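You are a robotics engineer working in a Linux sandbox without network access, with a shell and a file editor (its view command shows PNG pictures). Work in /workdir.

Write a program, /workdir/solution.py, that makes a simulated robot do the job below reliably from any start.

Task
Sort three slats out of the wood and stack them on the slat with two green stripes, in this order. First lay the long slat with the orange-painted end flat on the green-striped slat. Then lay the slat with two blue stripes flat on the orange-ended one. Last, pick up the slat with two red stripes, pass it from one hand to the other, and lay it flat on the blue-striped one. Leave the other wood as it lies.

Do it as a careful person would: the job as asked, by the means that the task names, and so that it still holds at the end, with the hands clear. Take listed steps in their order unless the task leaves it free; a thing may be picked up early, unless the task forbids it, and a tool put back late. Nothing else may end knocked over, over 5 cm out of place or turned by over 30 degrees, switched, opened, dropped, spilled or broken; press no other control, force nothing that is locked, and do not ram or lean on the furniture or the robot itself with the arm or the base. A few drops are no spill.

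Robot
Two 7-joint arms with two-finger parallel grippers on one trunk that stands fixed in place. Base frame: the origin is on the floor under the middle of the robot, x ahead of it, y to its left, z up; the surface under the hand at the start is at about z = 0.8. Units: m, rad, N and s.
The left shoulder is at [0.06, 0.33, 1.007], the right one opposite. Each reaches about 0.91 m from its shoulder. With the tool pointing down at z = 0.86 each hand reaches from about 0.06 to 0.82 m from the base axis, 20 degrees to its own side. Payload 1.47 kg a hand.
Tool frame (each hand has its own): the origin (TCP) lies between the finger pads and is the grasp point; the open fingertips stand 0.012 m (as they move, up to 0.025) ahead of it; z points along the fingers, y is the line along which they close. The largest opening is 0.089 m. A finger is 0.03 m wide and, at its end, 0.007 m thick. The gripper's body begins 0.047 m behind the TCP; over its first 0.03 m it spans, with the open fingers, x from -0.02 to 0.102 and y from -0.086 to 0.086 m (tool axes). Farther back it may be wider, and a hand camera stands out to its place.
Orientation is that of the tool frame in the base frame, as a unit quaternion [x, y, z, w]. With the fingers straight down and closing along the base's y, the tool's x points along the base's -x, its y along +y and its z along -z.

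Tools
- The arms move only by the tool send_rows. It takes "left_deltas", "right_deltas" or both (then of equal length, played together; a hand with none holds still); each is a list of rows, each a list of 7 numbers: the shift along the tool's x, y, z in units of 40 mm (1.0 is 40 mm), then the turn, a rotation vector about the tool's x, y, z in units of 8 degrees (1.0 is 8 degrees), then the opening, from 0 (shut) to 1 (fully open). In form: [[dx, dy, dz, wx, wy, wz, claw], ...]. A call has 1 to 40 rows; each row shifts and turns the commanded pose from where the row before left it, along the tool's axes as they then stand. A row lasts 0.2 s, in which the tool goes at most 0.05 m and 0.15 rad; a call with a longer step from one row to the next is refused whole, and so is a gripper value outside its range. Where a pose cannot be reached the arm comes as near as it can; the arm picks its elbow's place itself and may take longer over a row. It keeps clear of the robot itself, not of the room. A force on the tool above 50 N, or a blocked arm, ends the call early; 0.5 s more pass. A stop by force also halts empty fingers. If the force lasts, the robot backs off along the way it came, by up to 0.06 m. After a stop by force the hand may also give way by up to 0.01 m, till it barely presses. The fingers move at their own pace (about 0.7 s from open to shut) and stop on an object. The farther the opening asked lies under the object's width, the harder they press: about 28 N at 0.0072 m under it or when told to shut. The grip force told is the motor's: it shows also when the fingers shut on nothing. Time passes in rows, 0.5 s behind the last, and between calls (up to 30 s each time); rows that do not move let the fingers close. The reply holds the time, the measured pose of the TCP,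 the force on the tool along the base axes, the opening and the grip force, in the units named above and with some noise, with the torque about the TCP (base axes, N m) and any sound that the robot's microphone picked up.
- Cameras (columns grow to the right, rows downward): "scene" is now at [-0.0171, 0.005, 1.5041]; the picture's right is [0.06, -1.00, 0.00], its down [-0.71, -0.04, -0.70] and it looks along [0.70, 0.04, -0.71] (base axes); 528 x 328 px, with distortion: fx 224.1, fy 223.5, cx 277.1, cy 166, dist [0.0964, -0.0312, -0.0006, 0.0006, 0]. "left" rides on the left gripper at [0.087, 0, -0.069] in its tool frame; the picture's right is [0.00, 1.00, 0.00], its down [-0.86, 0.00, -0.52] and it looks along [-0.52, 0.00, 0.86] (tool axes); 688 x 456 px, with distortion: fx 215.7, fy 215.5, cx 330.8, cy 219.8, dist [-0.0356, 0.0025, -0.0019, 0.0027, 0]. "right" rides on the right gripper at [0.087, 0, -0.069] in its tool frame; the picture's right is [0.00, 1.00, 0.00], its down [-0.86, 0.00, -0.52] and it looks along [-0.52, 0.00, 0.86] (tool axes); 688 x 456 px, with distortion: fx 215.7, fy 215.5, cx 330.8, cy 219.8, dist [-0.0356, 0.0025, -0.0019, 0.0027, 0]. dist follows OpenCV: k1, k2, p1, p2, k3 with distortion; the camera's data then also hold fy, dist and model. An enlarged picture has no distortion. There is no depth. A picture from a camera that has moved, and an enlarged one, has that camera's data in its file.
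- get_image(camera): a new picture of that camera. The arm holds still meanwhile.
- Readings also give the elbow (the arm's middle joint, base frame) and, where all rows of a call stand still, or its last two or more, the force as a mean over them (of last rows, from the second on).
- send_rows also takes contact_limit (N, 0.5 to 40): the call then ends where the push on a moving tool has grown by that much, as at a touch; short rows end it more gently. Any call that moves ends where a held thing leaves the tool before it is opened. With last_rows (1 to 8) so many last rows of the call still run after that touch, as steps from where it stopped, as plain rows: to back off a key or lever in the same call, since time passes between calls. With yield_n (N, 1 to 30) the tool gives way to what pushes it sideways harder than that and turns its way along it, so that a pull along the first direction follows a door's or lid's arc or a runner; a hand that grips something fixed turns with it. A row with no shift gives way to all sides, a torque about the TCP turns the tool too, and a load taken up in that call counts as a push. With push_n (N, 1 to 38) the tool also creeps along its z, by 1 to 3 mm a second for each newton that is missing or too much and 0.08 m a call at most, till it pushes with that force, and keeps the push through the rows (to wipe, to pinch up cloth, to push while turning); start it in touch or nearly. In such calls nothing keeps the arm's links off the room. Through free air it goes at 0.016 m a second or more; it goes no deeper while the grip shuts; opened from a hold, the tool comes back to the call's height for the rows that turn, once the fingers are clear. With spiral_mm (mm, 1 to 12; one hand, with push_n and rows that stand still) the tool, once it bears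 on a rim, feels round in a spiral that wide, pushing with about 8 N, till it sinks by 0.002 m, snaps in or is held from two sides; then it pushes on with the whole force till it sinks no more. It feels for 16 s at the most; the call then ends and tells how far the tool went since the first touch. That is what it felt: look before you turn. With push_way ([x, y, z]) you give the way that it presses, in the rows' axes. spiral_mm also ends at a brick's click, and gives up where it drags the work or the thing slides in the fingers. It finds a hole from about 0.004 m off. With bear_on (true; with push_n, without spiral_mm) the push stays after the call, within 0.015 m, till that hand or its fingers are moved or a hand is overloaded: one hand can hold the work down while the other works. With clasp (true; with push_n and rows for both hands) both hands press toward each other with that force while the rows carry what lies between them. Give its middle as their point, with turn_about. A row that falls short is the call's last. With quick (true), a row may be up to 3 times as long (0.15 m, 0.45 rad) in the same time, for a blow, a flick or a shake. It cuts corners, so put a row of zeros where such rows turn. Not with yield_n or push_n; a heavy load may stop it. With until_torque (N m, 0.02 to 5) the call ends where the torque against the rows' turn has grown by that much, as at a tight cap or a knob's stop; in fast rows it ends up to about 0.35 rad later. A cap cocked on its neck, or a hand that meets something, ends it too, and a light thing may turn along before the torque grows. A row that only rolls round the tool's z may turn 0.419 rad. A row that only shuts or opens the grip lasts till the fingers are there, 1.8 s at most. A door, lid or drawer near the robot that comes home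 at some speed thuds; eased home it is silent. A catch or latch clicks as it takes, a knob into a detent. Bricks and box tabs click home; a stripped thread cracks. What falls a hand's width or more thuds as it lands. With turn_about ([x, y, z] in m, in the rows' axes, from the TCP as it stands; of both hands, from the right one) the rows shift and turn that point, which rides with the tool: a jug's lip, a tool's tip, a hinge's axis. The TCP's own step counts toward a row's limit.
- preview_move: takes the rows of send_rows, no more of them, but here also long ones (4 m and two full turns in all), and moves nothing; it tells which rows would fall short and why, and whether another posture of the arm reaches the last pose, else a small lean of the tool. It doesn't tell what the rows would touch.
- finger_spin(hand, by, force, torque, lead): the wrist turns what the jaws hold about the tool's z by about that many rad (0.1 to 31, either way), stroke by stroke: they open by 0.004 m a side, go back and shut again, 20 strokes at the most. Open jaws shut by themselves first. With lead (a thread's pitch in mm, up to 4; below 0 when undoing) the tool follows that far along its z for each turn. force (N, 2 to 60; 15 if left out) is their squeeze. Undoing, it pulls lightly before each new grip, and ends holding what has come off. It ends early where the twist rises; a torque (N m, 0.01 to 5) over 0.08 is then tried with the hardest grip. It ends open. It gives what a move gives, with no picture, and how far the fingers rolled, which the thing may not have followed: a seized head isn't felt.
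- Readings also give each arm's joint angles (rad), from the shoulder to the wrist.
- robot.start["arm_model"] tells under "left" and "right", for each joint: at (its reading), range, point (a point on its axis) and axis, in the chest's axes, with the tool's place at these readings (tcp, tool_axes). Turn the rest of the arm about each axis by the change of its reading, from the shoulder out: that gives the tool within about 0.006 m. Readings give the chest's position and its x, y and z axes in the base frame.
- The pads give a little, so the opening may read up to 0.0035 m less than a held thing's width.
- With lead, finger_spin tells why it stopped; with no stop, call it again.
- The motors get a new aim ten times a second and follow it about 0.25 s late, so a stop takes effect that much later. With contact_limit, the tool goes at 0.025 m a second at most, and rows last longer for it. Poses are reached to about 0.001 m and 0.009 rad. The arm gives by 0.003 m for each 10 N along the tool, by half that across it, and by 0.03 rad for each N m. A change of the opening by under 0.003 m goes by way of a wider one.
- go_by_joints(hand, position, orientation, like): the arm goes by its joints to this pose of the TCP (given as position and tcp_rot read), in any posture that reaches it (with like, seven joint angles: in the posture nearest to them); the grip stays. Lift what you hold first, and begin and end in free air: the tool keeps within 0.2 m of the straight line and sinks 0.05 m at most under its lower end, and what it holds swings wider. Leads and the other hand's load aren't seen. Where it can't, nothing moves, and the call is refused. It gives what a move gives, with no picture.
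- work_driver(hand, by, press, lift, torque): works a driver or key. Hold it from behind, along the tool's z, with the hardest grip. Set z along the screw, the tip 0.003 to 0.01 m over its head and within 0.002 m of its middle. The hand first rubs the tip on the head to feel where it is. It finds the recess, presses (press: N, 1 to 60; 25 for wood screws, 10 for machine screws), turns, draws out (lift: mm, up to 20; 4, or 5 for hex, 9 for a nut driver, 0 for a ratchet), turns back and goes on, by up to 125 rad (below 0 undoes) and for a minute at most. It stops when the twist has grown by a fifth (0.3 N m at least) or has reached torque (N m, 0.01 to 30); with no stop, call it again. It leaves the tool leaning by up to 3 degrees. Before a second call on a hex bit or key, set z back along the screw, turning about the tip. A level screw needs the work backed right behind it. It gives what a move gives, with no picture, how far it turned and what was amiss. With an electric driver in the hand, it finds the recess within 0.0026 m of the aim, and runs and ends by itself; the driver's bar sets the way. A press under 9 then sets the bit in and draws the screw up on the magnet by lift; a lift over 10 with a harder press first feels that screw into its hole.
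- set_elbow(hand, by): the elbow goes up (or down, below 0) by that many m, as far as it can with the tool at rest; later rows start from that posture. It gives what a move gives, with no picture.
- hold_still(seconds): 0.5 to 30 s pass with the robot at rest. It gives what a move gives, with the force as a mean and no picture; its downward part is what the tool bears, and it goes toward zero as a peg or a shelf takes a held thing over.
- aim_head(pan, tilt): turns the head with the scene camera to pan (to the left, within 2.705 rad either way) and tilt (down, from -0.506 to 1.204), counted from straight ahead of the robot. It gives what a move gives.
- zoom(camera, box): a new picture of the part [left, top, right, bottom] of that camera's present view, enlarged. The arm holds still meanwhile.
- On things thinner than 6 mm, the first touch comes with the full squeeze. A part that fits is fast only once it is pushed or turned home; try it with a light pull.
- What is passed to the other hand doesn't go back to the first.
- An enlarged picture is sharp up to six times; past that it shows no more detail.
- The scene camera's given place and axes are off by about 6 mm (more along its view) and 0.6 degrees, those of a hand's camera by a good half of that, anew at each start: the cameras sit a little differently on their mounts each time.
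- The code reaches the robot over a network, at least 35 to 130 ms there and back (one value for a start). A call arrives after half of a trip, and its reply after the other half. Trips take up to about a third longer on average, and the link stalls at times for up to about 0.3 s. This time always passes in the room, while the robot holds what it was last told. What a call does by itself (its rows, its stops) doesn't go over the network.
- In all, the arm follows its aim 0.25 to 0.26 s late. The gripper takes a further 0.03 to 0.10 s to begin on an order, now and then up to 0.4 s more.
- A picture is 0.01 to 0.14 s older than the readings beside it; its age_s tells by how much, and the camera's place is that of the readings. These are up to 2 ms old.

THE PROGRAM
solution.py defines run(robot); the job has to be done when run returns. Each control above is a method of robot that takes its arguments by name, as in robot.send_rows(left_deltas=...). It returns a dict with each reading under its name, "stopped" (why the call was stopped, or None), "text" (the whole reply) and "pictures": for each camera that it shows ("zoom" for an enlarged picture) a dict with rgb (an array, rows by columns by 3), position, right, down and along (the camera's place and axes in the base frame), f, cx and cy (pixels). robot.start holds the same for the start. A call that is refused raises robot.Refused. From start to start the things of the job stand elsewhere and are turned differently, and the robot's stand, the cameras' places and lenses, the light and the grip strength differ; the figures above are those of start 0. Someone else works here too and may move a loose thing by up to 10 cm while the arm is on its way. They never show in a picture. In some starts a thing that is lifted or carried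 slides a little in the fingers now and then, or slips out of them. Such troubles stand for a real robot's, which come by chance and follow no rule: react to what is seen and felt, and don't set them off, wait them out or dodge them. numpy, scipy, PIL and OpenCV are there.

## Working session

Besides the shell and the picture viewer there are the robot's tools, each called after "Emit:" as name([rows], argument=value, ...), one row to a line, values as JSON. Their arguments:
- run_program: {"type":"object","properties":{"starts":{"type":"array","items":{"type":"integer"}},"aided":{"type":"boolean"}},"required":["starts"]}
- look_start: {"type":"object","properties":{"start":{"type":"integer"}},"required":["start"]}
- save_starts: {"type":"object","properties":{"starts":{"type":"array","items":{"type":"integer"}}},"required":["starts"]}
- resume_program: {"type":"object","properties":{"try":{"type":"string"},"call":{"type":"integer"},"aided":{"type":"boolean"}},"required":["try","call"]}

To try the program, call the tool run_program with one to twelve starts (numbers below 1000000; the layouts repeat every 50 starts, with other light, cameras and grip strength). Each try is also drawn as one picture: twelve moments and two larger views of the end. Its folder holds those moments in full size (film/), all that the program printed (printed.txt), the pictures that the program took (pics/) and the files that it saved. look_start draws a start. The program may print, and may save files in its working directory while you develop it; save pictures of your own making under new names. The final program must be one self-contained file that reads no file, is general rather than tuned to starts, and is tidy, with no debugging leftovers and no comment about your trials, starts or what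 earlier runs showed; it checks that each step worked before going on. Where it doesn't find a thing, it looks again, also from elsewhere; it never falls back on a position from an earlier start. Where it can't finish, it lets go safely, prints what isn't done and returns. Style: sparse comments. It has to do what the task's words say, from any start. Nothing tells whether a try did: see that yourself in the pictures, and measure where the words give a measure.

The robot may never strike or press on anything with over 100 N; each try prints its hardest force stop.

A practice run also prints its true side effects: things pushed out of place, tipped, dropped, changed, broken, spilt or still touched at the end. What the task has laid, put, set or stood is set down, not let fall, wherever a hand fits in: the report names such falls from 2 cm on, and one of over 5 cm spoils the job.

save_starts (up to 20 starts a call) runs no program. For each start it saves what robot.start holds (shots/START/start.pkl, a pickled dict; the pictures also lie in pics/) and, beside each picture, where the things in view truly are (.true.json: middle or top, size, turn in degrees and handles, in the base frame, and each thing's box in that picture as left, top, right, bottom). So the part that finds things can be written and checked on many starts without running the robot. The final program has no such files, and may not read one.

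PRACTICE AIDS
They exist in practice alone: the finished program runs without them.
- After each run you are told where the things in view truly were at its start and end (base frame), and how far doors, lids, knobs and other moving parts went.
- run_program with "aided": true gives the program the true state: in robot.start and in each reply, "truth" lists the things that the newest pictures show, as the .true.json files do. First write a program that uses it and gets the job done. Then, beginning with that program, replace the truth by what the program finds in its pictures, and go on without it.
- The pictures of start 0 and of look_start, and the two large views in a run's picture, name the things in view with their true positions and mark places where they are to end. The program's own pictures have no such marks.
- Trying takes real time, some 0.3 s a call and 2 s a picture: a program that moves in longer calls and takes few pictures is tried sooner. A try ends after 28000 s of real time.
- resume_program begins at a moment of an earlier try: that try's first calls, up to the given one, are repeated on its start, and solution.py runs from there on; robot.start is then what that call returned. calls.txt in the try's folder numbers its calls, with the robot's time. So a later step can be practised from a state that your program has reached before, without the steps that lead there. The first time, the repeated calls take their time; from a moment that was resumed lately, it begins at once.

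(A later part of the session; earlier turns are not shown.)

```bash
            spread = 0.25 * max(0.0, given.lean + lean)
            grip = Grip(given.slat, np.pi - given.flip, max(gap + spread - given.outset, 0.0), lean, THICK + 0.002)
            tool = grip.tool(load)
            options.append((10 * gap + 2 * abs(lean) + self.oriented(taker, grip, self.goal(given.slat), tool)[0], grip))
        options.sort(key=lambda option: option[0])
        for _, grip in options:
            rows = taker.rows([grip.tool(load.local(z=0.05)), grip.tool(load).local(x=-0.005)], 0.2)
            if "fall short" not in self.rig.call("preview_move", **{f"{taker.side}_deltas": rows[:40]})["text"]:
                return grip
        return options[-1][1]

    def place(self, arm, slat):
        base = BELOW[slat]
        for retreat in (0.0, 0.1):
            _, goal = self.oriented(arm, arm.grip, self.goal(slat))
            self.carry(arm, Pose(self.waiting_place(slat).p + retreat * np.array([1.0, arm.sign, 0.5]), goal.R))
            self.gauge(arm)
            view = self.rig.scene((goal.p + arm.load.p) / 2)
            self.gauge_outset(arm, view)
            if self.recheck(base, view) and self.rests_on_base(base, slack=2.0):
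                break
        else:
            self.laid.remove(base)
            raise Setback(f"the {base.name} has left its place")
        cost, goal = self.oriented(arm, arm.grip, self.goal(slat))
        if cost >= 10:
            raise Setback(f"the stack is out of the {arm.side} hand's reach with this grip")
        self.carry(arm, goal.shifted(UP * 0.035))
        self.gauge(arm)
        expected = self.set_down(arm, goal)
        self.inspect(arm, slat)
        seen = self.where[slat]
        shift, turn = offsets(expected, seen)
        if abs(shift[1]) < 0.008 and abs(shift[2]) < 0.007 and abs(turn) < 0.03 and seen.tilt < 0.045:
            self.where[slat] = level(expected.p, expected.yaw).local(x=shift[0])
        if self.rests_on_base(slat):
            self.align_scene(slat)
            return True
        print(f"The {slat.name} does not lie well; laying it again.")
        if seen.tilt >= 0.045:
            downhill = -seen.R[:, 0] * np.sign(seen.R[2, 0])
            self.nudge[slat] = np.clip(self.nudge[slat] + 0.035 * np.sign(downhill @ self.where[base].R[:, 0]), -0.07, 0.07)
        return False

    def rests_on_base(self, slat, slack=1.0):
        if slat is GREEN:
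            return True
        pose = self.where[slat]
        shift, turn = offsets(self.goal(slat), pose)
        return (np.abs(shift) < [0.025 * slack, 0.011 * slack, 0.01]).all() and abs(turn) < 0.08 * slack and pose.tilt < 0.045

    def set_down(self, arm, pose, leeway=0.012):
        """Lowers the slat till it bears, lets go and backs off; gives the pose in which it was let go."""
        grip = arm.grip
        arm.settle(grip.tool(pose.shifted(UP * leeway)), step=0.012)
        if not arm.feel(grip.tool(pose.shifted(-UP * (leeway + 0.003))), limit=5.0, step=0.002):
            raise Setback(f"nothing bears the {grip.slat.name}")
        self.where[grip.slat] = arm.load
        arm.release()
        arm.move(arm.tool.local(z=-0.025), arm.pulled_in(arm.tool.shifted(UP * 0.07)), step=0.02)
        return self.where[grip.slat]

    def put_down_loads(self):
        """Lays a slat that is still in a hand back where it came from, or else beside the stack."""
        if all(arm.grip for arm in self.rig.arms):
            self.taker.release()
        for arm in self.rig.arms:
            if arm.grip:
                self.clear_for(arm)
                slat = arm.grip.slat
                cost, spot = self.oriented(arm, arm.grip, self.origin[slat])
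                if cost >= 10:
                    spot = level(flat(self.waiting_place(slat).p) + UP * (TABLE + 2 * THICK), arm.load.yaw)
                    spot = arm.grip.slat_pose(arm.pulled_in(arm.grip.tool(spot.shifted(UP * 0.05)))).shifted(-UP * 0.05)
                self.carry(arm, spot.shifted(UP * 0.04))
                self.set_down(arm, spot, leeway=0.025)


def run(robot):
    job = Job(robot)
    try:
        job.do()
    except Failure as failure:
        print(f"Giving up: {failure}.")
    job.finish()
    for slat in ORDER[1:]:
        if slat not in job.laid:
            print(f"Not done: the {slat.name} is not on the {BELOW[slat].name}.")
E
cat > src/z_dev.py <<'E'


# ---- development logging
import pickle as _pk, time as _time
_log=open('log.txt','w')
def _L(*a): _log.write(' '.join(str(x) for x in a)+'\n'); _log.flush()
_print=print
def print(*a): _L('>>',*a); _print(*a)
def _ps(P): return '%s yaw %.1f pitch %.1f roll %.1f'%(np.round(P.p,4),np.degrees(P.yaw),np.degrees(np.arcsin(P.R[2,0])),np.degrees(np.arcsin(P.R[2,1])))
_T={}; _n=[0]
_call=Rig.call
def _c(self,control,**k):
    _n[0]+=1
    r=_call(self,control,**k)
    h='left' if 'left_deltas' in k else 'right'
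    if control=='send_rows':
        st=(r['stopped'] or '').replace('the force on the tool changed by as much as was asked','touch')[:70]
        _L('  #%d'%_n[0],h,r['time_s'],len(k[h+'_deltas']),r[h+'_position'],'F',r[h+'_ft_force'],'op',r[h+'_opening'],'q',np.round(r[h+'_joint angles'],1).tolist(),st,[ (a,r[a]) for a in r if 'sound' in a or 'heard' in a] or '')
    else: _L('  #%d'%_n[0],control,k.get('camera',''),r['text'][:200] if control=='preview_move' else '')
    for t in r.get('truth') or []:
        for s in ORDER:
            if t['name'].replace('marked','striped')==s.name:
                key=(t['centre'],t['yaw'],t['tilt'])
                o=_T.get(s)
                if o is None or np.abs(np.subtract(o[0],key[0])).max()>.0015 or abs(o[1]-key[1])>1 or abs(o[2]-key[2])>1: _L('      T',s.name[:6],*key,t['foot_top_z']); _T[s]=key
    return r
Rig.call=_c
def _wrap(cls,name,show):
    f=getattr(cls,name); static=isinstance(cls.__dict__[name],staticmethod)
    def g(*a,**k):
        r=f(*a,**k); _L(name,show(a,r)); return r
    setattr(cls,name,staticmethod(g) if static else g)
def _gs(g): return None if g is None else 'flip %.0f outset %.4f lean %.3f depth %.4f'%(g.flip,g.outset,g.lean,g.depth)
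_wrap(View,'_best',lambda a,f:'%s n%d %s sides %.2f ends %d mark %.2f sc %.2f'%(a[1].name[:6],len(a[2]),_ps(f.pose),f.sides,f.ends,f.mark,f.score))
_wrap(Job,'gauge',lambda a,r:(r,_gs(a[1].grip)))
_wrap(Job,'gauge_outset',lambda a,r:_gs(a[1].grip))
_wrap(Job,'choose_grip',lambda a,r:_gs(r))
_wrap(Job,'choose_taking_grip',lambda a,r:_gs(r))
_wrap(Job,'plan_slide',lambda a,r:np.round(r,3))
_wrap(Job,'grasp',lambda a,r:(r,_gs(a[1].grip)))
_wrap(Job,'confirm',lambda a,r:r)
_wrap(Job,'recheck',lambda a,r:r)
_wrap(Job,'align_camera',lambda a,r:a[0].camera_shift)
_wrap(Job,'align_scene',lambda a,r:a[0].rig.scene_shift.round(4))
_wrap(Job,'set_down',lambda a,r:_ps(r))
E
cat > build.sh <<'E'
cat src/a_head.py src/b_vision.py src/c_robot.py src/d_job.py > prog.py
if [ "$1" = dev ]; then cat prog.py src/z_dev.py $2 > solution.py; else cp prog.py solution.py; fi
python3 -c "import prog"
E
sh build.sh dev; wc -l prog.py
```

```text
1132 prog.py
```

Emit:
run_program(starts=[0], aided=true)

```text
start 0: the program ran to its end; ended at 1013 s after 258 calls; force stops 0; side effects: slat m4 was dropped, not set down; picture: runs/006_start0/film.png
truly, at the start (base frame, m): orange-ended slat middle [0.707, 0.443, 0.853], turned 25.0 degrees; green-marked slat middle [0.404, -0.101, 0.807], turned 79.0 degrees; blue-marked slat middle [0.714, -0.332, 0.807], turned -67.0 degrees; red-marked slat middle [0.772, -0.291, 0.807], turned -67.0 degrees; wooden slat middle [0.518, 0.613, 0.808], turned -7.0 degrees; wooden slat middle [0.574, 0.671, 0.808], turned -6.0 degrees; wooden slat middle [0.562, 0.548, 0.808], turned -7.0 degrees; white-ended offcut middle [0.604, 0.563, 0.823], turned -98.0 degrees; wooden offcut middle [0.523, 0.388, 0.807], turned 16.0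 degrees; wooden slat middle [0.566, 0.406, 0.822], turned 17.0 degrees; wooden offcut middle [0.694, -0.02, 0.807], turned 23.0 degrees; blue-ended offcut middle [0.678, 0.025, 0.807], turned 22.0 degrees; wooden slat middle [0.592, 0.16, 0.816], turned -112.0 degrees
truly, at the end (base frame, m): orange-ended slat middle [0.41, -0.095, 0.822], turned 80.0 degrees; green-marked slat middle [0.402, -0.101, 0.807], turned 80.0 degrees; blue-marked slat middle [0.664, -0.325, 0.807], turned -66.0 degrees; red-marked slat middle [0.772, -0.291, 0.807], turned -67.0 degrees; wooden slat middle [0.518, 0.613, 0.808], turned -7.0 degrees; wooden slat middle [0.562, 0.548, 0.808], turned -7.0 degrees; wooden slat middle [0.574, 0.671, 0.808], turned -6.0 degrees; white-ended offcut middle [0.604, 0.563, 0.823], turned -98.0 degrees; wooden slat middle [0.566, 0.406, 0.822], turned 17.0 degrees; wood crumb middle [0.634, -0.539, 0.802], turned -68.0 degrees; wood crumb middle [0.653, -0.594, 0.802], turned 63.0 degrees
The orange-ended slat lies on the green-striped slat.
Trying again: the orange-ended slat has left its place.
Trying again: the orange-ended slat slipped out of the right hand.
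The orange-ended slat lies on the green-striped slat.
Trying again: the orange-ended slat has left its place.
Trying again: the orange-ended slat is not where it was seen.
Trying again: the orange-ended slat is not where it was seen.
Trying again: the orange-ended slat is not where it was seen.
Trying again: the orange-ended slat is not where it was seen.
Trying again: the orange-ended slat is not where it was seen.
Trying again: the orange-ended slat is not where it was seen.
Trying again: the orange-ended slat is not where it was seen.
Trying again: the orange-ended slat is not where it was seen.
Trying again: the orange-ended slat is not where it was seen.
Trying again: the orange-ended slat is not where it was seen.
Trying again: the orange-ended slat is not where it was seen.
Trying again: the orange-ended slat is not where it was seen.
Trying again: the orange-ended slat is not where it was seen.
Trying again: the orange-ended slat is not where it was seen.
Trying again: the orange-ended slat is not where it was seen.
Trying again: the orange-ended slat is not where it was seen.
Trying again: the orange-ended slat is not where it was seen.
Trying again: the orange-ended slat is not where it was seen.
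Giving up: too many setbacks.
Not done: the orange-ended slat is not on the green-striped slat.
Not done: the blue-striped slat is not on the orange-ended slat.
Not done: the red-striped slat is not on the blue-striped slat.
```

```bash
cd /workdir && ls && cat src/a_head.py src/b_vision.py
```

```text
base.py
build.sh
data.py
m.png
m2.png
mont.py
pics
pm.py
prog.py
proto.py
runs
shots
show.py
solution.py
src
start0
t_find.py
t_track.py
vis.py
"""Stack the orange-ended, blue-striped and red-striped slats on the green-striped one."""
from dataclasses import dataclass, replace
from itertools import product

import cv2
import numpy as np
from scipy.optimize import least_squares
from scipy.spatial.transform import Rotation

TABLE = 0.8
THICK = 0.015
OPEN = 0.089
UP = np.array([0.0, 0.0, 1.0])
TOOL_DOWN = np.diag([-1.0, 1.0, -1.0])


@dataclass(frozen=True)
class Slat:
    name: str
    length: float
    width: float
    mark_at: float  # distance of the mark from the middle


GREEN = Slat("green-striped slat", 0.360, 0.060, 0.140)
ORANGE = Slat("orange-ended slat", 0.553, 0.055, 0.280)
BLUE = Slat("blue-striped slat", 0.350, 0.057, 0.124)
RED = Slat("red-striped slat", 0.378, 0.073, 0.140)


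@dataclass(frozen=True)
class Pose:
    """A frame. A slat's lies in the middle of its top face, with x toward the mark."""
    p: np.ndarray
    R: np.ndarray

    def __matmul__(self, other):
        return Pose(self.p + self.R @ other.p, self.R @ other.R)

    def inverse(self):
        return Pose(-self.R.T @ self.p, self.R.T)

    def shifted(self, by):
        return Pose(self.p + by, self.R)

    def local(self, x=0.0, y=0.0, z=0.0, turn=(0.0, 0.0, 0.0)):
        return self @ Pose(np.array([x, y, z], float), rotation(turn))

    @property
    def yaw(self):
        return np.arctan2(self.R[1, 0], self.R[0, 0])

    @property
    def tilt(self):
        return np.arccos(min(1.0, abs(self.R[2, 2])))


def rotation(vector):
    return Rotation.from_rotvec(np.asarray(vector, float)).as_matrix()


def level(p, yaw):
    return Pose(np.asarray(p, float), rotation(UP * yaw))


def wrap(angle):
    return (angle + np.pi) % (2 * np.pi) - np.pi


def unit(v):
    return v / max(np.linalg.norm(v), 1e-9)


def flat(v):
    return v * [1.0, 1.0, 0.0]


def span(limit, step):
    n = int(round(limit / step))
    return np.arange(-n, n + 1) * step


def tip_ahead(opening):
    """How far the fingertips stand ahead of the TCP; their links swing forward as they shut."""
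    return np.sqrt(0.055 ** 2 - (0.0355 - (OPEN - opening) / 2) ** 2) - 0.030


# ---------------------------------------------------------------- vision

@dataclass(frozen=True)
class Fit:
    pose: Pose
    sides: float  # share of the worse long edge that was found
    ends: int
    mark: float
    score: float

    @property
    def marked(self):
        return self.mark > 0.5

    def shows(self, slat):
        """Whether this is surely the slat. The orange paint is often out of sight, but no other wood fits its size."""
        if slat is ORANGE and self.sides >= 0.75 and self.ends == 2:
            return True
        return self.marked and self.sides >= 0.6 and self.ends >= 1


def box_mean(image, columns, rows):
    return cv2.blur(image, (int(columns) | 1, int(rows) | 1))


class View:
    """One picture, undistorted and in log colours, with the robot's parts (point clouds) masked out."""

    def __init__(self, picture, shift=0.0, parts=()):
        rgb = picture["rgb"].astype(np.float32)
        K = np.array([[picture["f"], 0, picture["cx"]],
                      [0, picture.get("fy", picture["f"]), picture["cy"]], [0, 0, 1.0]])
        seen = np.ones(rgb.shape[:2], np.float32)
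        if picture.get("dist") is not None:
            pad, raw = 25, K.copy()
            K[:2, 2] += pad
            size = (rgb.shape[1] + 2 * pad, rgb.shape[0] + 2 * pad)
            maps = cv2.initUndistortRectifyMap(raw, np.array(picture["dist"], float), None, K, size, cv2.CV_32FC1)
            rgb = cv2.remap(rgb, *maps, cv2.INTER_CUBIC, borderMode=cv2.BORDER_REPLICATE).clip(0, 255)
            seen = cv2.remap(seen, *maps, cv2.INTER_NEAREST)
        self.position = np.array(picture["position"], float) + shift
        self.M = K @ np.array([picture["right"], picture["down"], picture["along"]], float)
        self.f = K[0, 0]
        for part in parts:
            outline = self.project(part).clip(-1e4, 1e4)
            cv2.fillConvexPoly(seen, cv2.convexHull(outline.round().astype(np.int32)), 0)
        self.seen = cv2.erode(seen, np.ones((5, 5)), borderValue=0)
        self.log = np.log(rgb + 12)
        self.colours = self._colours()

    def _colours(self):
        """Masks of wood and of each paint, judged against the usual wood colour in this picture."""
        log = cv2.GaussianBlur(self.log, (0, 0), 0.6)
        warm = (log[..., 0] - log[..., 2] > 0.12) & (log.mean(2) > 4.7) & (self.seen > 0)
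        wood = np.median(log[warm], axis=0) if warm.sum() > 200 else np.log([200, 180, 155])
        r, g, b = np.moveaxis(log - wood, 2, 0)
        masks = {"wood": b - r < 0.32,
                 GREEN: (g - r > 0.16) & (g - b > 0.06),
                 BLUE: (b - r > 0.35) & (r + b - 2 * g > 0.2) & (b > -0.35),
                 RED: (r - g > 0.27) & (g - b < 0.2) & (r > -0.6),
                 ORANGE: (r - g > 0.33) & (g - b > 0.4)}
        return {key: mask.astype(np.float32) * self.seen for key, mask in masks.items()}

    def project(self, points):
        q = (points - self.position) @ self.M.T
        return q[..., :2] / np.maximum(q[..., 2:], 1e-3)

    def ray(self, pixel):
        return np.linalg.solve(self.M, [pixel[0], pixel[1], 1.0])

    def sample(self, image, centre, du, dv, nu, nv):
        """The image on the grid centre + i * du + j * dv, |i| <= nu, |j| <= nv, with rows along j."""
        H = self.M @ np.column_stack([du, dv, centre - nu * du - nv * dv - self.position])
        return cv2.warpPerspective(image, H, (2 * nu + 1, 2 * nv + 1),
                                   flags=cv2.INTER_LINEAR | cv2.WARP_INVERSE_MAP)

    def marks(self, slat):
        """Pixels of the biggest patches of this slat's paint that have wood around them."""
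        paint = self.colours[slat]
        reach = max(3, int(0.02 * self.f / np.linalg.norm(self.position[2] - TABLE) / 1.3))
        joined = cv2.dilate(paint, np.ones((reach, reach))).astype(np.uint8)
        count, labels = cv2.connectedComponents(joined)
        found = []
        for label in range(1, count):
            region = labels == label
            rows, columns = np.nonzero(region & (paint > 0))
            if len(rows) < 10:
                continue
            pixel = np.array([columns.mean(), rows.mean()])
            ray = self.ray(pixel)
            if ray[2] > -0.1:
                continue
            depth = (TABLE + THICK - self.position[2]) / ray[2]
            area = len(rows) * (depth / self.f) ** 2
            if 5e-5 < area < 2e-3 and self.colours["wood"][region & (paint == 0)].mean() > 0.5:
                found.append((area, pixel))
        return [pixel for _, pixel in sorted(found, key=lambda item: -item[0])[:6]]

    def find(self, slat):
        """Fits of the slat that begin at a patch of its paint, the best first."""
        fits = []
        for pixel in self.marks(slat):
            ray = self.ray(pixel)
            guesses = []
            for height, yaw in product(TABLE + THICK * np.arange(1, 7), np.arange(0, 2 * np.pi, 0.01 / slat.length)):
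                mark = self.position + ray * (height - self.position[2]) / ray[2]
                guess = level(mark, yaw).local(x=-slat.mark_at)
                facing = slat is not ORANGE or ray @ guess.R[:, 0] < 0
                spine = self.sample(self.colours["wood"], guess.p, guess.R[:, 0] * slat.length / 40, UP, 16, 0)
                if facing and spine.mean() > 0.6:
                    guesses.append(guess)
            if guesses:
                fits.append(self._best(slat, guesses, 0.016, 0.010))
        return sorted((fit for fit in fits if fit.marked), key=lambda fit: -fit.score)

    def track(self, slat, pose, along, across, turn=0.0, rise=0.0, pitch=0.0, rolls=(0.0,), fixed=""):
        """The best fit within these distances and angles of the pose."""
        distance, sight = np.linalg.norm(self.position - pose.p), unit(self.position - pose.p)
        guesses = []
        for dz, yaw, nod, roll in product(span(rise, 0.025 * distance), span(turn, 0.008 / slat.length),
                                          span(pitch, 0.05), rolls):
            turned = Pose(pose.p + sight * dz / max(sight[2], 0.3), rotation(UP * yaw) @ pose.R)
            guesses.append(turned.local(turn=(0, nod, 0)).local(turn=(roll, 0, 0)))
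        return self._best(slat, guesses, along, across, fixed)

    def clutter(self, slat, pose, cell, nu, nv):
        """Maps, in the slat's plane and axes, of the rims of other wood and of what is out of sight."""
        grid = (pose.p, pose.R[:, 0] * cell, pose.R[:, 1] * cell, nu, nv)
        log = cv2.GaussianBlur(self.sample(self.log, *grid), (0, 0), 0.7)
        seen = cv2.erode(self.sample(self.seen, *grid), np.ones((7, 7))) > 0.5
        warmth = log[..., 0] - log[..., 2]
        own = np.median(warmth[nv - 8:nv + 8, nu - 40:nu + 40])
        slope = np.hypot(cv2.Sobel(log, cv2.CV_32F, 1, 0, ksize=1), cv2.Sobel(log, cv2.CV_32F, 0, 1, ksize=1)).max(2)
        # The lamp's glare on the table can be as warm as wood, but has no sharp rim.
        rims = cv2.dilate(((slope > 0.2) & seen).astype(np.uint8), np.ones((9, 9))) * (warmth > own - 0.28) * seen
        eye = pose.R.T @ (self.position - pose.p)
        top = np.array(list(product((-1, 1), repeat=2))) * [slat.length / 2 + 0.004, slat.width / 2 + 0.004]
        corners = np.vstack([top, top + (eye[:2] - top) * THICK / (eye[2] + THICK)]) / cell + [nu, nv]
        cv2.fillConvexPoly(rims, cv2.convexHull(corners.round().astype(np.int32)), 0)
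        return rims.astype(np.float32), (~seen).astype(np.float32)

    def _best(self, slat, guesses, along, across, fixed=""):
        layers = np.dstack([self.seen, self.colours["wood"], self.colours[slat]])
        ranked = sorted((self._match(slat, layers, guess, along, across) for guess in guesses),
                        key=lambda match: -match[0])
        fits, tried = [], []
        for _, pose in ranked[:60]:
            if len(tried) < 5 and all(np.linalg.norm(pose.p - other.p) > 0.008 or abs(wrap(pose.yaw - other.yaw)) > 0.04
                                      for other in tried):
                tried.append(pose)
                pose, sides, ends = self._refine(slat, pose, fixed)
                score = self._match(slat, layers, pose, 0, 0)[0] + 0.3 * sides + 0.1 * ends - 0.5 * pose.tilt
                fits.append(Fit(pose, sides, ends, self._mark(slat, pose), score))
        return max(fits, key=lambda fit: fit.score)

    def _match(self, slat, layers, pose, along, across):
        """Slide the slat's outline over the plane of the pose; gives the best score and its place."""
        a, b = int(slat.length / 0.004), int(slat.width / 0.004)
        du, dv = pose.R[:, 0] * slat.length / (2 * a), pose.R[:, 1] * slat.width / (2 * b)
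        ru, rv = int(along / 0.002), int(across / 0.002)
        nu, nv = a + ru + 14, b + rv + 3
        log = self.sample(self.log, pose.p, du, dv, nu, nv)
        seen, wood, paint = cv2.split(self.sample(layers, pose.p, du, dv, nu, nv))
        seen = cv2.erode(seen, np.ones((3, 3)))

        def edges(dx, dy, columns, rows):
            step = box_mean(cv2.Sobel(log, cv2.CV_32F, dx, dy, ksize=1), columns, rows)
            energy = cv2.transform(step * step, np.full((1, 3), 1 / 3))
            return energy / (energy + 0.08 ** 2) * seen

        def at(image, i=0, j=0):
            return image[nv + j - rv:nv + j + rv + 1, nu + i - ru:nu + i + ru + 1]

        lengthwise, unseen = edges(0, 1, 11, 1), 1 - seen
        sides = box_mean(lengthwise + 0.45 * unseen, 2 * a, 1)
        ends = box_mean(edges(1, 0, 1, 7) + 0.45 * unseen, 1, 2 * b - 4)
        flaws = box_mean(2 * lengthwise + 1.5 * (seen - wood - paint).clip(0) + 0.15 * unseen, 2 * a - 4, 2 * b - 6)
        mark = (box_mean(paint, 19, 2 * b) / 0.15).clip(0, 1)
        score = (0.5 * (at(sides, j=b) + at(sides, j=-b)) + 0.25 * (at(ends, a) + at(ends, -a))
                 - at(flaws) + 0.4 * at(mark, round(slat.mark_at / np.linalg.norm(du))))
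        score = score - 1e-4 * (np.abs(np.arange(-ru, ru + 1)) + np.abs(np.arange(-rv, rv + 1))[:, None])
        j, i = np.unravel_index(score.argmax(), score.shape)
        return float(score[j, i]), pose.shifted((i - ru) * du + (j - rv) * dv)

    def _edge_points(self, slat, pose, window):
        """For each visible piece of the outline: its edge, its middle, and the nearby image edge if any."""
        half = np.array([slat.length, slat.width]) / 2
        height = abs((self.position - pose.p) @ pose.R[:, 2])
        pieces = []
        for axis, sign in product((1, 0), (-1, 1)):
            count = int(slat.length / np.clip(0.13 * height, 0.01, 0.028)) if axis else 2
            run, out = pose.R[:, 1 - axis], pose.R[:, axis] * sign
            size = 2 * (half[1 - axis] - 0.004) / count
            for k in range(count):
                spot = np.zeros(3)
                spot[axis], spot[1 - axis] = sign * half[axis], (k - (count - 1) / 2) * size
                centre = pose.p + pose.R @ spot
                if (self.M @ (centre - self.position))[2] < 0.02:
                    continue
                start, ahead, aside = self.project(np.array([centre, centre + run * 1e-3, centre + out * 1e-3]))
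                (x, y), (dx, dy) = unit(ahead - start), aside - start
                pixel = 1e-3 / max(abs(x * dy - y * dx), 0.05)
                step, n = pixel / 3, int(3 * max(window / pixel, 1.5)) + 3
                grid = (centre, run * size / 16, out * step, 8, n)
                if self.sample(self.seen, *grid).min() < 0.5:
                    continue
                profile = self.sample(self.log, *grid).mean(1)
                strength = np.sqrt(((profile[6:] - profile[:-6]) ** 2).mean(1))
                offsets = np.arange(3 - n, n - 2)
                peak = (strength * np.exp(-0.5 * (offsets / (n - 3)) ** 2)).argmax()
                near = slice(max(0, peak - 2), peak + 3)
                peak = near.start + strength[near].argmax()
                point = None
                if strength[peak] > 0.035 and 0 < peak < len(offsets) - 1:
                    left, top, right = strength[peak - 1:peak + 2]
                    offset = offsets[peak] + np.clip(0.5 * (right - left) / max(2 * top - left - right, 1e-6), -1, 1)
                    point = centre + out * step * offset
                pieces.append((axis, sign, spot, point, pixel))
        return pieces

    def _refine(self, slat, start, fixed):
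        stiffness = 1 / np.array([0.02, 0.02, 0.015, 0.02, 0.04, 0.1])
        stiffness[["xyzrpw".index(letter) for letter in fixed]] *= 300
        change, pose = np.zeros(6), start
        for window in (0.005, 0.003, 0.002):
            hits = [piece for piece in self._edge_points(slat, pose, window) if piece[3] is not None]
            if len(hits) < 5:
                break
            spots = np.array([piece[2] for piece in hits])
            runs = np.eye(3)[[1 - piece[0] for piece in hits]]
            rays = np.array([unit(piece[3] - self.position) for piece in hits])

            def misses(values):
                trial = start.local(*values[:3], turn=values[3:])
                normals = np.cross(trial.p + spots @ trial.R.T - self.position, runs @ trial.R.T)
                pixels = self.f * (normals * rays).sum(1) / np.linalg.norm(normals, axis=1) / 0.6
                return np.r_[np.sign(pixels) * np.sqrt(np.log1p(pixels ** 2)), values * stiffness]

            change = least_squares(misses, change, x_scale=[1, 1, 1, 5, 5, 5], max_nfev=15).x
            pose = start.local(*change[:3], turn=change[3:])
        shares = {}
        for axis, sign, spot, point, pixel in self._edge_points(slat, pose, 0.002):
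            close = point is not None and np.linalg.norm(point - pose.p - pose.R @ spot) < max(0.0012, pixel)
            shares.setdefault((axis, sign), []).append(close)
        sides = min(sum(shares.get((1, sign), [])) / max(4, len(shares.get((1, sign), []))) for sign in (-1, 1))
        return pose, sides, sum(any(shares.get((0, sign), [])) for sign in (-1, 1))

    def _mark(self, slat, pose):
        """How clearly the slat's own mark shows on this pose: a painted end face, or two stripes."""
        paint, across = self.colours[slat], pose.R[:, 1] * slat.width / 28
        if slat is ORANGE:
            face = pose.local(x=slat.length / 2, z=-THICK / 2)
            if (self.position - face.p) @ pose.R[:, 0] < 0.05:
                return 0.0
            return float(self.sample(paint, face.p, pose.R[:, 2] * 0.001, across, 5, 10).mean())
        middle, best = pose.local(x=slat.mark_at).p, 0.0
        for slant in span(0.4, 0.2):
            slanted = across + pose.R[:, 0] * slant * slat.width / 28
            profile = self.sample(paint, middle, pose.R[:, 0] * 0.001, slanted, 36, 8).mean(0)
            for gap in range(14, 24, 2):
                for i in range(10, len(profile) - gap - 10):
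                    bare = (profile[i - 10] + profile[i + gap // 2] + profile[i + gap + 10]) / 3
                    best = max(best, min(profile[i], profile[i + gap]) - bare)
        return float(best)
```

```bash
cd /workdir && cat src/c_robot.py src/z_dev.py build.sh
```

```text
# ---------------------------------------------------------------- robot

class Setback(Exception):
    """A step did not work; the job goes on after a fresh look."""


class Failure(Exception):
    """The job cannot be finished."""


def tool_axes(yaw, lean=(0.0, 0.0, 0.0)):
    return rotation(lean) @ rotation(UP * yaw) @ TOOL_DOWN


def yaw_and_lean(R):
    axis = np.cross(-UP, R[:, 2])
    lean = unit(axis) * np.arctan2(np.linalg.norm(axis), -R[2, 2])
    return Pose(np.zeros(3), rotation(-lean) @ R @ TOOL_DOWN).yaw, lean


@dataclass(frozen=True)
class Grip:
    """How a hand sits on a slat."""
    slat: Slat
    flip: float    # 0 or pi: which way round
    outset: float  # of the fingertips from the slat's middle, toward the hand's camera
    lean: float    # about the closing line; above 0 it raises the camera
    depth: float   # of the fingertips under the top face

    def tool(self, pose):
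        tips = pose.local(turn=UP * self.flip) @ Pose(np.array([-self.outset, 0, -self.depth]), TOOL_DOWN)
        return tips.local(turn=(0, self.lean, 0)).local(z=-tip_ahead(self.slat.width))

    def slat_pose(self, tool):
        return tool @ self.tool(level(np.zeros(3), 0)).inverse()

    def measured(self, tool, pose):
        tips = pose.local(turn=UP * self.flip).inverse() @ tool.local(z=tip_ahead(self.slat.width))
        return replace(self, outset=-tips.p[0], depth=-tips.p[2], lean=np.arctan2(-tips.R[0, 2], -tips.R[2, 2]))


class Rig:
    """The robot, its latest readings and its head camera."""

    def __init__(self, robot):
        self.robot = robot
        self.readings = dict(robot.start)
        self.left, self.right = Arm(self, "left"), Arm(self, "right")
        self.arms = (self.left, self.right)
        self.pan, self.overview, self.scene_shift = None, None, np.zeros(3)

    def call(self, control, **arguments):
        try:
            reply = getattr(self.robot, control)(**arguments)
        except self.robot.Refused as refusal:
            raise Setback(f"{control} was refused: {refusal}") from None
        self.readings.update(reply)
        return reply

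    def aim(self, pan):
        if pan != self.pan:
            self.call("aim_head", pan=pan, tilt=0.85)
            self.overview = self.call("get_image", camera="scene")["pictures"]["scene"]
            self.pan = pan

    def scene(self, spot, radius=0.42):
        """An enlarged view of the table round this spot."""
        camera = self.overview
        x, y, depth = np.array([camera["right"], camera["down"], camera["along"]]) @ (spot - camera["position"])
        size = np.array(camera["rgb"].shape[1::-1], float)
        half = size / 2 * min(1.0, 2 * radius * camera["f"] / depth / size[0])
        middle = np.clip(np.array([camera["cx"], camera["cy"]]) + camera["f"] * np.array([x, y]) / depth, half, size - half)
        box = [int(value) for value in np.r_[middle - half, middle + half]]
        picture = self.call("zoom", camera="scene", box=box)["pictures"]["zoom"]
        return View(picture, self.scene_shift, [part for arm in self.arms for part in arm.links()])


class Arm:
    REACH = 0.642   # from the shoulder to the wrist's middle
    CRUISE = 0.97   # least height of an empty hand on its way

    def __init__(self, rig, side):
        start = rig.readings
        self.rig, self.side, self.sign = rig, side, 1 if side == "left" else -1
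        self.shoulder = np.add(start["chest position"], start["arm_model"][side]["point"][0])
        self.camera = self.tool.R.T @ (start["pictures"][side]["position"] - self.tool.p)
        self.camera_shift = None
        self.claw, self.grip, self.parked = 1.0, None, False

    def read(self, name):
        return self.rig.readings[f"{self.side}_{name}"]

    @property
    def tool(self):
        return Pose(np.array(self.read("position"), float), Rotation.from_quat(self.read("tcp_rot")).as_matrix())

    @property
    def load(self):
        return self.grip.slat_pose(self.tool)

    def pinches(self, slat):
        return -0.005 < self.read("opening") - slat.width < 0.004

    def links(self):
        tool = self.tool
        ball = np.array([unit(np.array(v, float)) for v in product((-1, 0, 1), repeat=3)])
        wrist, elbow = tool.local(z=-0.23).p, np.array(self.read("elbow"))
        bars = [(tool.local(y=-0.045).p, tool.local(y=0.045).p, 0.024),
                (tool.local(z=-0.05).p, wrist, 0.05), (wrist, elbow, 0.08), (elbow, self.shoulder, 0.08)]
        return [np.vstack([a + ball * radius, b + ball * radius]) for a, b, radius in bars]

    def look(self):
        picture = self.rig.call("get_image", camera=self.side)["pictures"][self.side]
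        tool, half, tip = self.tool, self.read("opening") / 2, tip_ahead(self.read("opening"))
        parts = [[(x, y, z) for x, z in ((0.033, -0.047), (-0.1, -0.047), (0.033, -0.075)) for y in (-0.1, 0.1)]]
        for side, rings in product((-1, 1), ([(0.0, 0.010, tip), (0.0, 0.018, tip - 0.045)],
                                             [(0.0, 0.024, tip - 0.035), (-0.02, 0.034, -0.05)])):
            parts.append([(x, side * (half + y), z) for x in (-0.017, 0.017) for *ys, z in rings for y in ys])
        shift = 0.0 if self.camera_shift is None else tool.R @ self.camera_shift
        return View(picture, shift, [tool.p + np.array(part) @ tool.R.T for part in parts])

    def stretch(self, pose):
        flange = pose.local(z=-0.247).p - self.shoulder
        along = flange @ pose.R[:, 2]
        return np.hypot(along, np.linalg.norm(flange - along * pose.R[:, 2]) - 0.076)

    def reaches(self, pose, rise=0.0):
        return self.stretch(pose.shifted(UP * rise)) < self.REACH

    def pulled_in(self, pose):
        for _ in range(100):
            if self.reaches(pose):
                break
            pose = pose.shifted(0.004 * unit(flat(self.shoulder - pose.p)))
        return pose

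    def _easy_yaw(self, p):
        """The yaw at which the wrist's last joint is in the middle of its range."""
        return np.arctan2(p[1] - self.shoulder[1], p[0] - self.shoulder[0]) - np.pi

    def _unwound_yaw(self, pose=None):
        if pose is None:
            pose, roll = self.tool, self.sign * self.read("joint angles")[6]
        else:
            roll = 0.0
        middle = self._easy_yaw(pose.p) + roll
        return middle + wrap(yaw_and_lean(pose.R)[0] - middle)

    def effort(self, pose, start=None):
        """A cost for turning the hand to this pose, high near the end of the wrist's range."""
        yaw = self._unwound_yaw(pose)
        return 0.1 * abs(yaw - self._unwound_yaw(start)) + 1.5 * max(0.0, abs(yaw - self._easy_yaw(pose.p)) - 2.65)

    def rows(self, poses, step):
        rows, last, yaw0 = [], self.tool, self._unwound_yaw()
        for pose in poses:
            yaw1, lean0, lean1 = self._unwound_yaw(pose), yaw_and_lean(last.R)[1], yaw_and_lean(pose.R)[1]
            short_way = yaw0 + wrap(yaw1 - yaw0)
            if abs(short_way - self._easy_yaw(pose.p)) < np.pi + 0.3 and abs(short_way - yaw0) < 1.0:
                yaw1 = short_way
            turn = np.hypot(yaw1 - yaw0, np.linalg.norm(lean1 - lean0))
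            count = int(max(np.linalg.norm(pose.p - last.p) / step, turn / (0.1 if self.grip else 0.135))) + 1
            shift, R = (pose.p - last.p) / count, last.R
            for share in np.arange(1, count + 1) / count:
                after = tool_axes(yaw0 + (yaw1 - yaw0) * share, lean0 + (lean1 - lean0) * share)
                twist = Rotation.from_matrix(R.T @ after).as_rotvec()
                rows.append(np.r_[R.T @ shift / 0.04, twist / np.radians(8), self.claw].tolist())
                R = after
            last, yaw0 = pose, yaw1
        return rows

    def send(self, rows, **options):
        """Plays rows; gives True where a wanted touch ended them."""
        self.parked = False
        stopped = None
        while rows and not stopped:
            stopped = self.rig.call("send_rows", **{f"{self.side}_deltas": rows[:40]}, **options)["stopped"]
            rows = rows[40:]
            for arm in self.rig.arms:
                arm.check_load(stopped)
        if stopped and "contact_limit" not in options:
            raise Setback(f"the {self.side} arm was stopped: {stopped}")
        return bool(stopped)

    def check_load(self, stopped):
        if self.grip is None:
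            return
        if stopped and "left the tool" in stopped:
            self.rig.call("hold_still", seconds=0.8)
        if self.read("opening") < self.grip.slat.width - 0.008:
            fallen, slat, self.grip = self.load, self.grip.slat, None
            raise Dropped(slat, fallen, self)

    def move(self, *poses, step=0.04, **options):
        return self.send(self.rows(poses, step), **options)

    def settle(self, *poses, step=0.03):
        """Moves, and corrects what the long way has left over."""
        self.move(*poses, step=step)
        for _ in range(2):
            if np.linalg.norm(self.tool.p - poses[-1].p) > 0.003:
                self.move(poses[-1], step=0.01)
        if np.linalg.norm(self.tool.p - poses[-1].p) > 0.007:
            raise Setback(f"the {self.side} hand did not get to its place")

    def feel(self, pose, limit=3.0, step=0.002):
        return self.move(pose, step=step, contact_limit=limit)

    def travel(self, pose):
        def raised(low, height):
            return self.pulled_in(low.shifted(UP * max(0.0, height - low.p[2])))

        way = [raised(self.tool, self.CRUISE)] if self.tool.p[2] < self.CRUISE - 0.01 else []
        self.move(*way, raised(pose, self.CRUISE), self.pulled_in(pose))

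    def set_claw(self, claw):
        self.claw = claw
        self.send([[0, 0, 0, 0, 0, 0, claw]])

    def release(self):
        self.grip = None
        self.set_claw(1.0)

    def park(self):
        if not self.parked:
            self.claw = 1.0
            spot = self.shoulder + [0.24, 0.27 * self.sign, 0.07]
            self.travel(Pose(spot, tool_axes(self._easy_yaw(spot) + 0.8 * self.sign)))
            self.parked = True

    def viewpoint(self, slat, pose):
        """A pose from which the hand camera sees the whole slat across its picture."""
        sight = np.array([-np.sin(0.26), 0, np.cos(0.26)]) * (0.14 + 0.34 * slat.length)
        outward = unit(flat(pose.p - self.shoulder))
        options = []
        for side, lean in product((-1, 1), np.arange(0, 0.8, 0.1)):
            R = tool_axes(pose.yaw + side * np.pi / 2, np.cross(outward, UP) * lean)
            view = Pose(pose.p - R @ (sight + self.camera), R)
            beyond = max(0.0, self.stretch(view) - self.REACH + 0.01)
            options.append((lean + self.effort(view) + 40 * beyond + 20 * max(0.0, 0.95 - view.p[2]), view))
        view = cheapest(options)
        return view.shifted(UP * max(0.0, 0.95 - view.p[2]))


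class Dropped(Setback):
    def __init__(self, slat, pose, arm):
        super().__init__(f"the {slat.name} slipped out of the {arm.side} hand")
        self.slat, self.pose = slat, pose


def cheapest(options):
    return min(options, key=lambda option: option[0])[1]




# ---- development logging
import pickle as _pk, time as _time
_log=open('log.txt','w')
def _L(*a): _log.write(' '.join(str(x) for x in a)+'\n'); _log.flush()
_print=print
def print(*a): _L('>>',*a); _print(*a)
def _ps(P): return '%s yaw %.1f pitch %.1f roll %.1f'%(np.round(P.p,4),np.degrees(P.yaw),np.degrees(np.arcsin(P.R[2,0])),np.degrees(np.arcsin(P.R[2,1])))
_T={}; _n=[0]
_call=Rig.call
def _c(self,control,**k):
    _n[0]+=1
    r=_call(self,control,**k)
    h='left' if 'left_deltas' in k else 'right'
    if control=='send_rows':
        st=(r['stopped'] or '').replace('the force on the tool changed by as much as was asked','touch')[:70]
        _L('  #%d'%_n[0],h,r['time_s'],len(k[h+'_deltas']),r[h+'_position'],'F',r[h+'_ft_force'],'op',r[h+'_opening'],'q',np.round(r[h+'_joint angles'],1).tolist(),st,[ (a,r[a]) for a in r if 'sound' in a or 'heard' in a] or '')
    else: _L('  #%d'%_n[0],control,k.get('camera',''),r['text'][:200] if control=='preview_move' else '')
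    for t in r.get('truth') or []:
        for s in ORDER:
            if t['name'].replace('marked','striped')==s.name:
                key=(t['centre'],t['yaw'],t['tilt'])
                o=_T.get(s)
                if o is None or np.abs(np.subtract(o[0],key[0])).max()>.0015 or abs(o[1]-key[1])>1 or abs(o[2]-key[2])>1: _L('      T',s.name[:6],*key,t['foot_top_z']); _T[s]=key
    return r
Rig.call=_c
def _wrap(cls,name,show):
    f=getattr(cls,name); static=isinstance(cls.__dict__[name],staticmethod)
    def g(*a,**k):
        r=f(*a,**k); _L(name,show(a,r)); return r
    setattr(cls,name,staticmethod(g) if static else g)
def _gs(g): return None if g is None else 'flip %.0f outset %.4f lean %.3f depth %.4f'%(g.flip,g.outset,g.lean,g.depth)
_wrap(View,'_best',lambda a,f:'%s n%d %s sides %.2f ends %d mark %.2f sc %.2f'%(a[1].name[:6],len(a[2]),_ps(f.pose),f.sides,f.ends,f.mark,f.score))
_wrap(Job,'gauge',lambda a,r:(r,_gs(a[1].grip)))
_wrap(Job,'gauge_outset',lambda a,r:_gs(a[1].grip))
_wrap(Job,'choose_grip',lambda a,r:_gs(r))
_wrap(Job,'choose_taking_grip',lambda a,r:_gs(r))
_wrap(Job,'plan_slide',lambda a,r:np.round(r,3))
_wrap(Job,'grasp',lambda a,r:(r,_gs(a[1].grip)))
_wrap(Job,'confirm',lambda a,r:r)
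_wrap(Job,'recheck',lambda a,r:r)
_wrap(Job,'align_camera',lambda a,r:a[0].camera_shift)
_wrap(Job,'align_scene',lambda a,r:a[0].rig.scene_shift.round(4))
_wrap(Job,'set_down',lambda a,r:_ps(r))
cat src/a_head.py src/b_vision.py src/c_robot.py src/d_job.py > prog.py
if [ "$1" = dev ]; then cat prog.py src/z_dev.py $2 > solution.py; else cp prog.py solution.py; fi
python3 -c "import prog"
```

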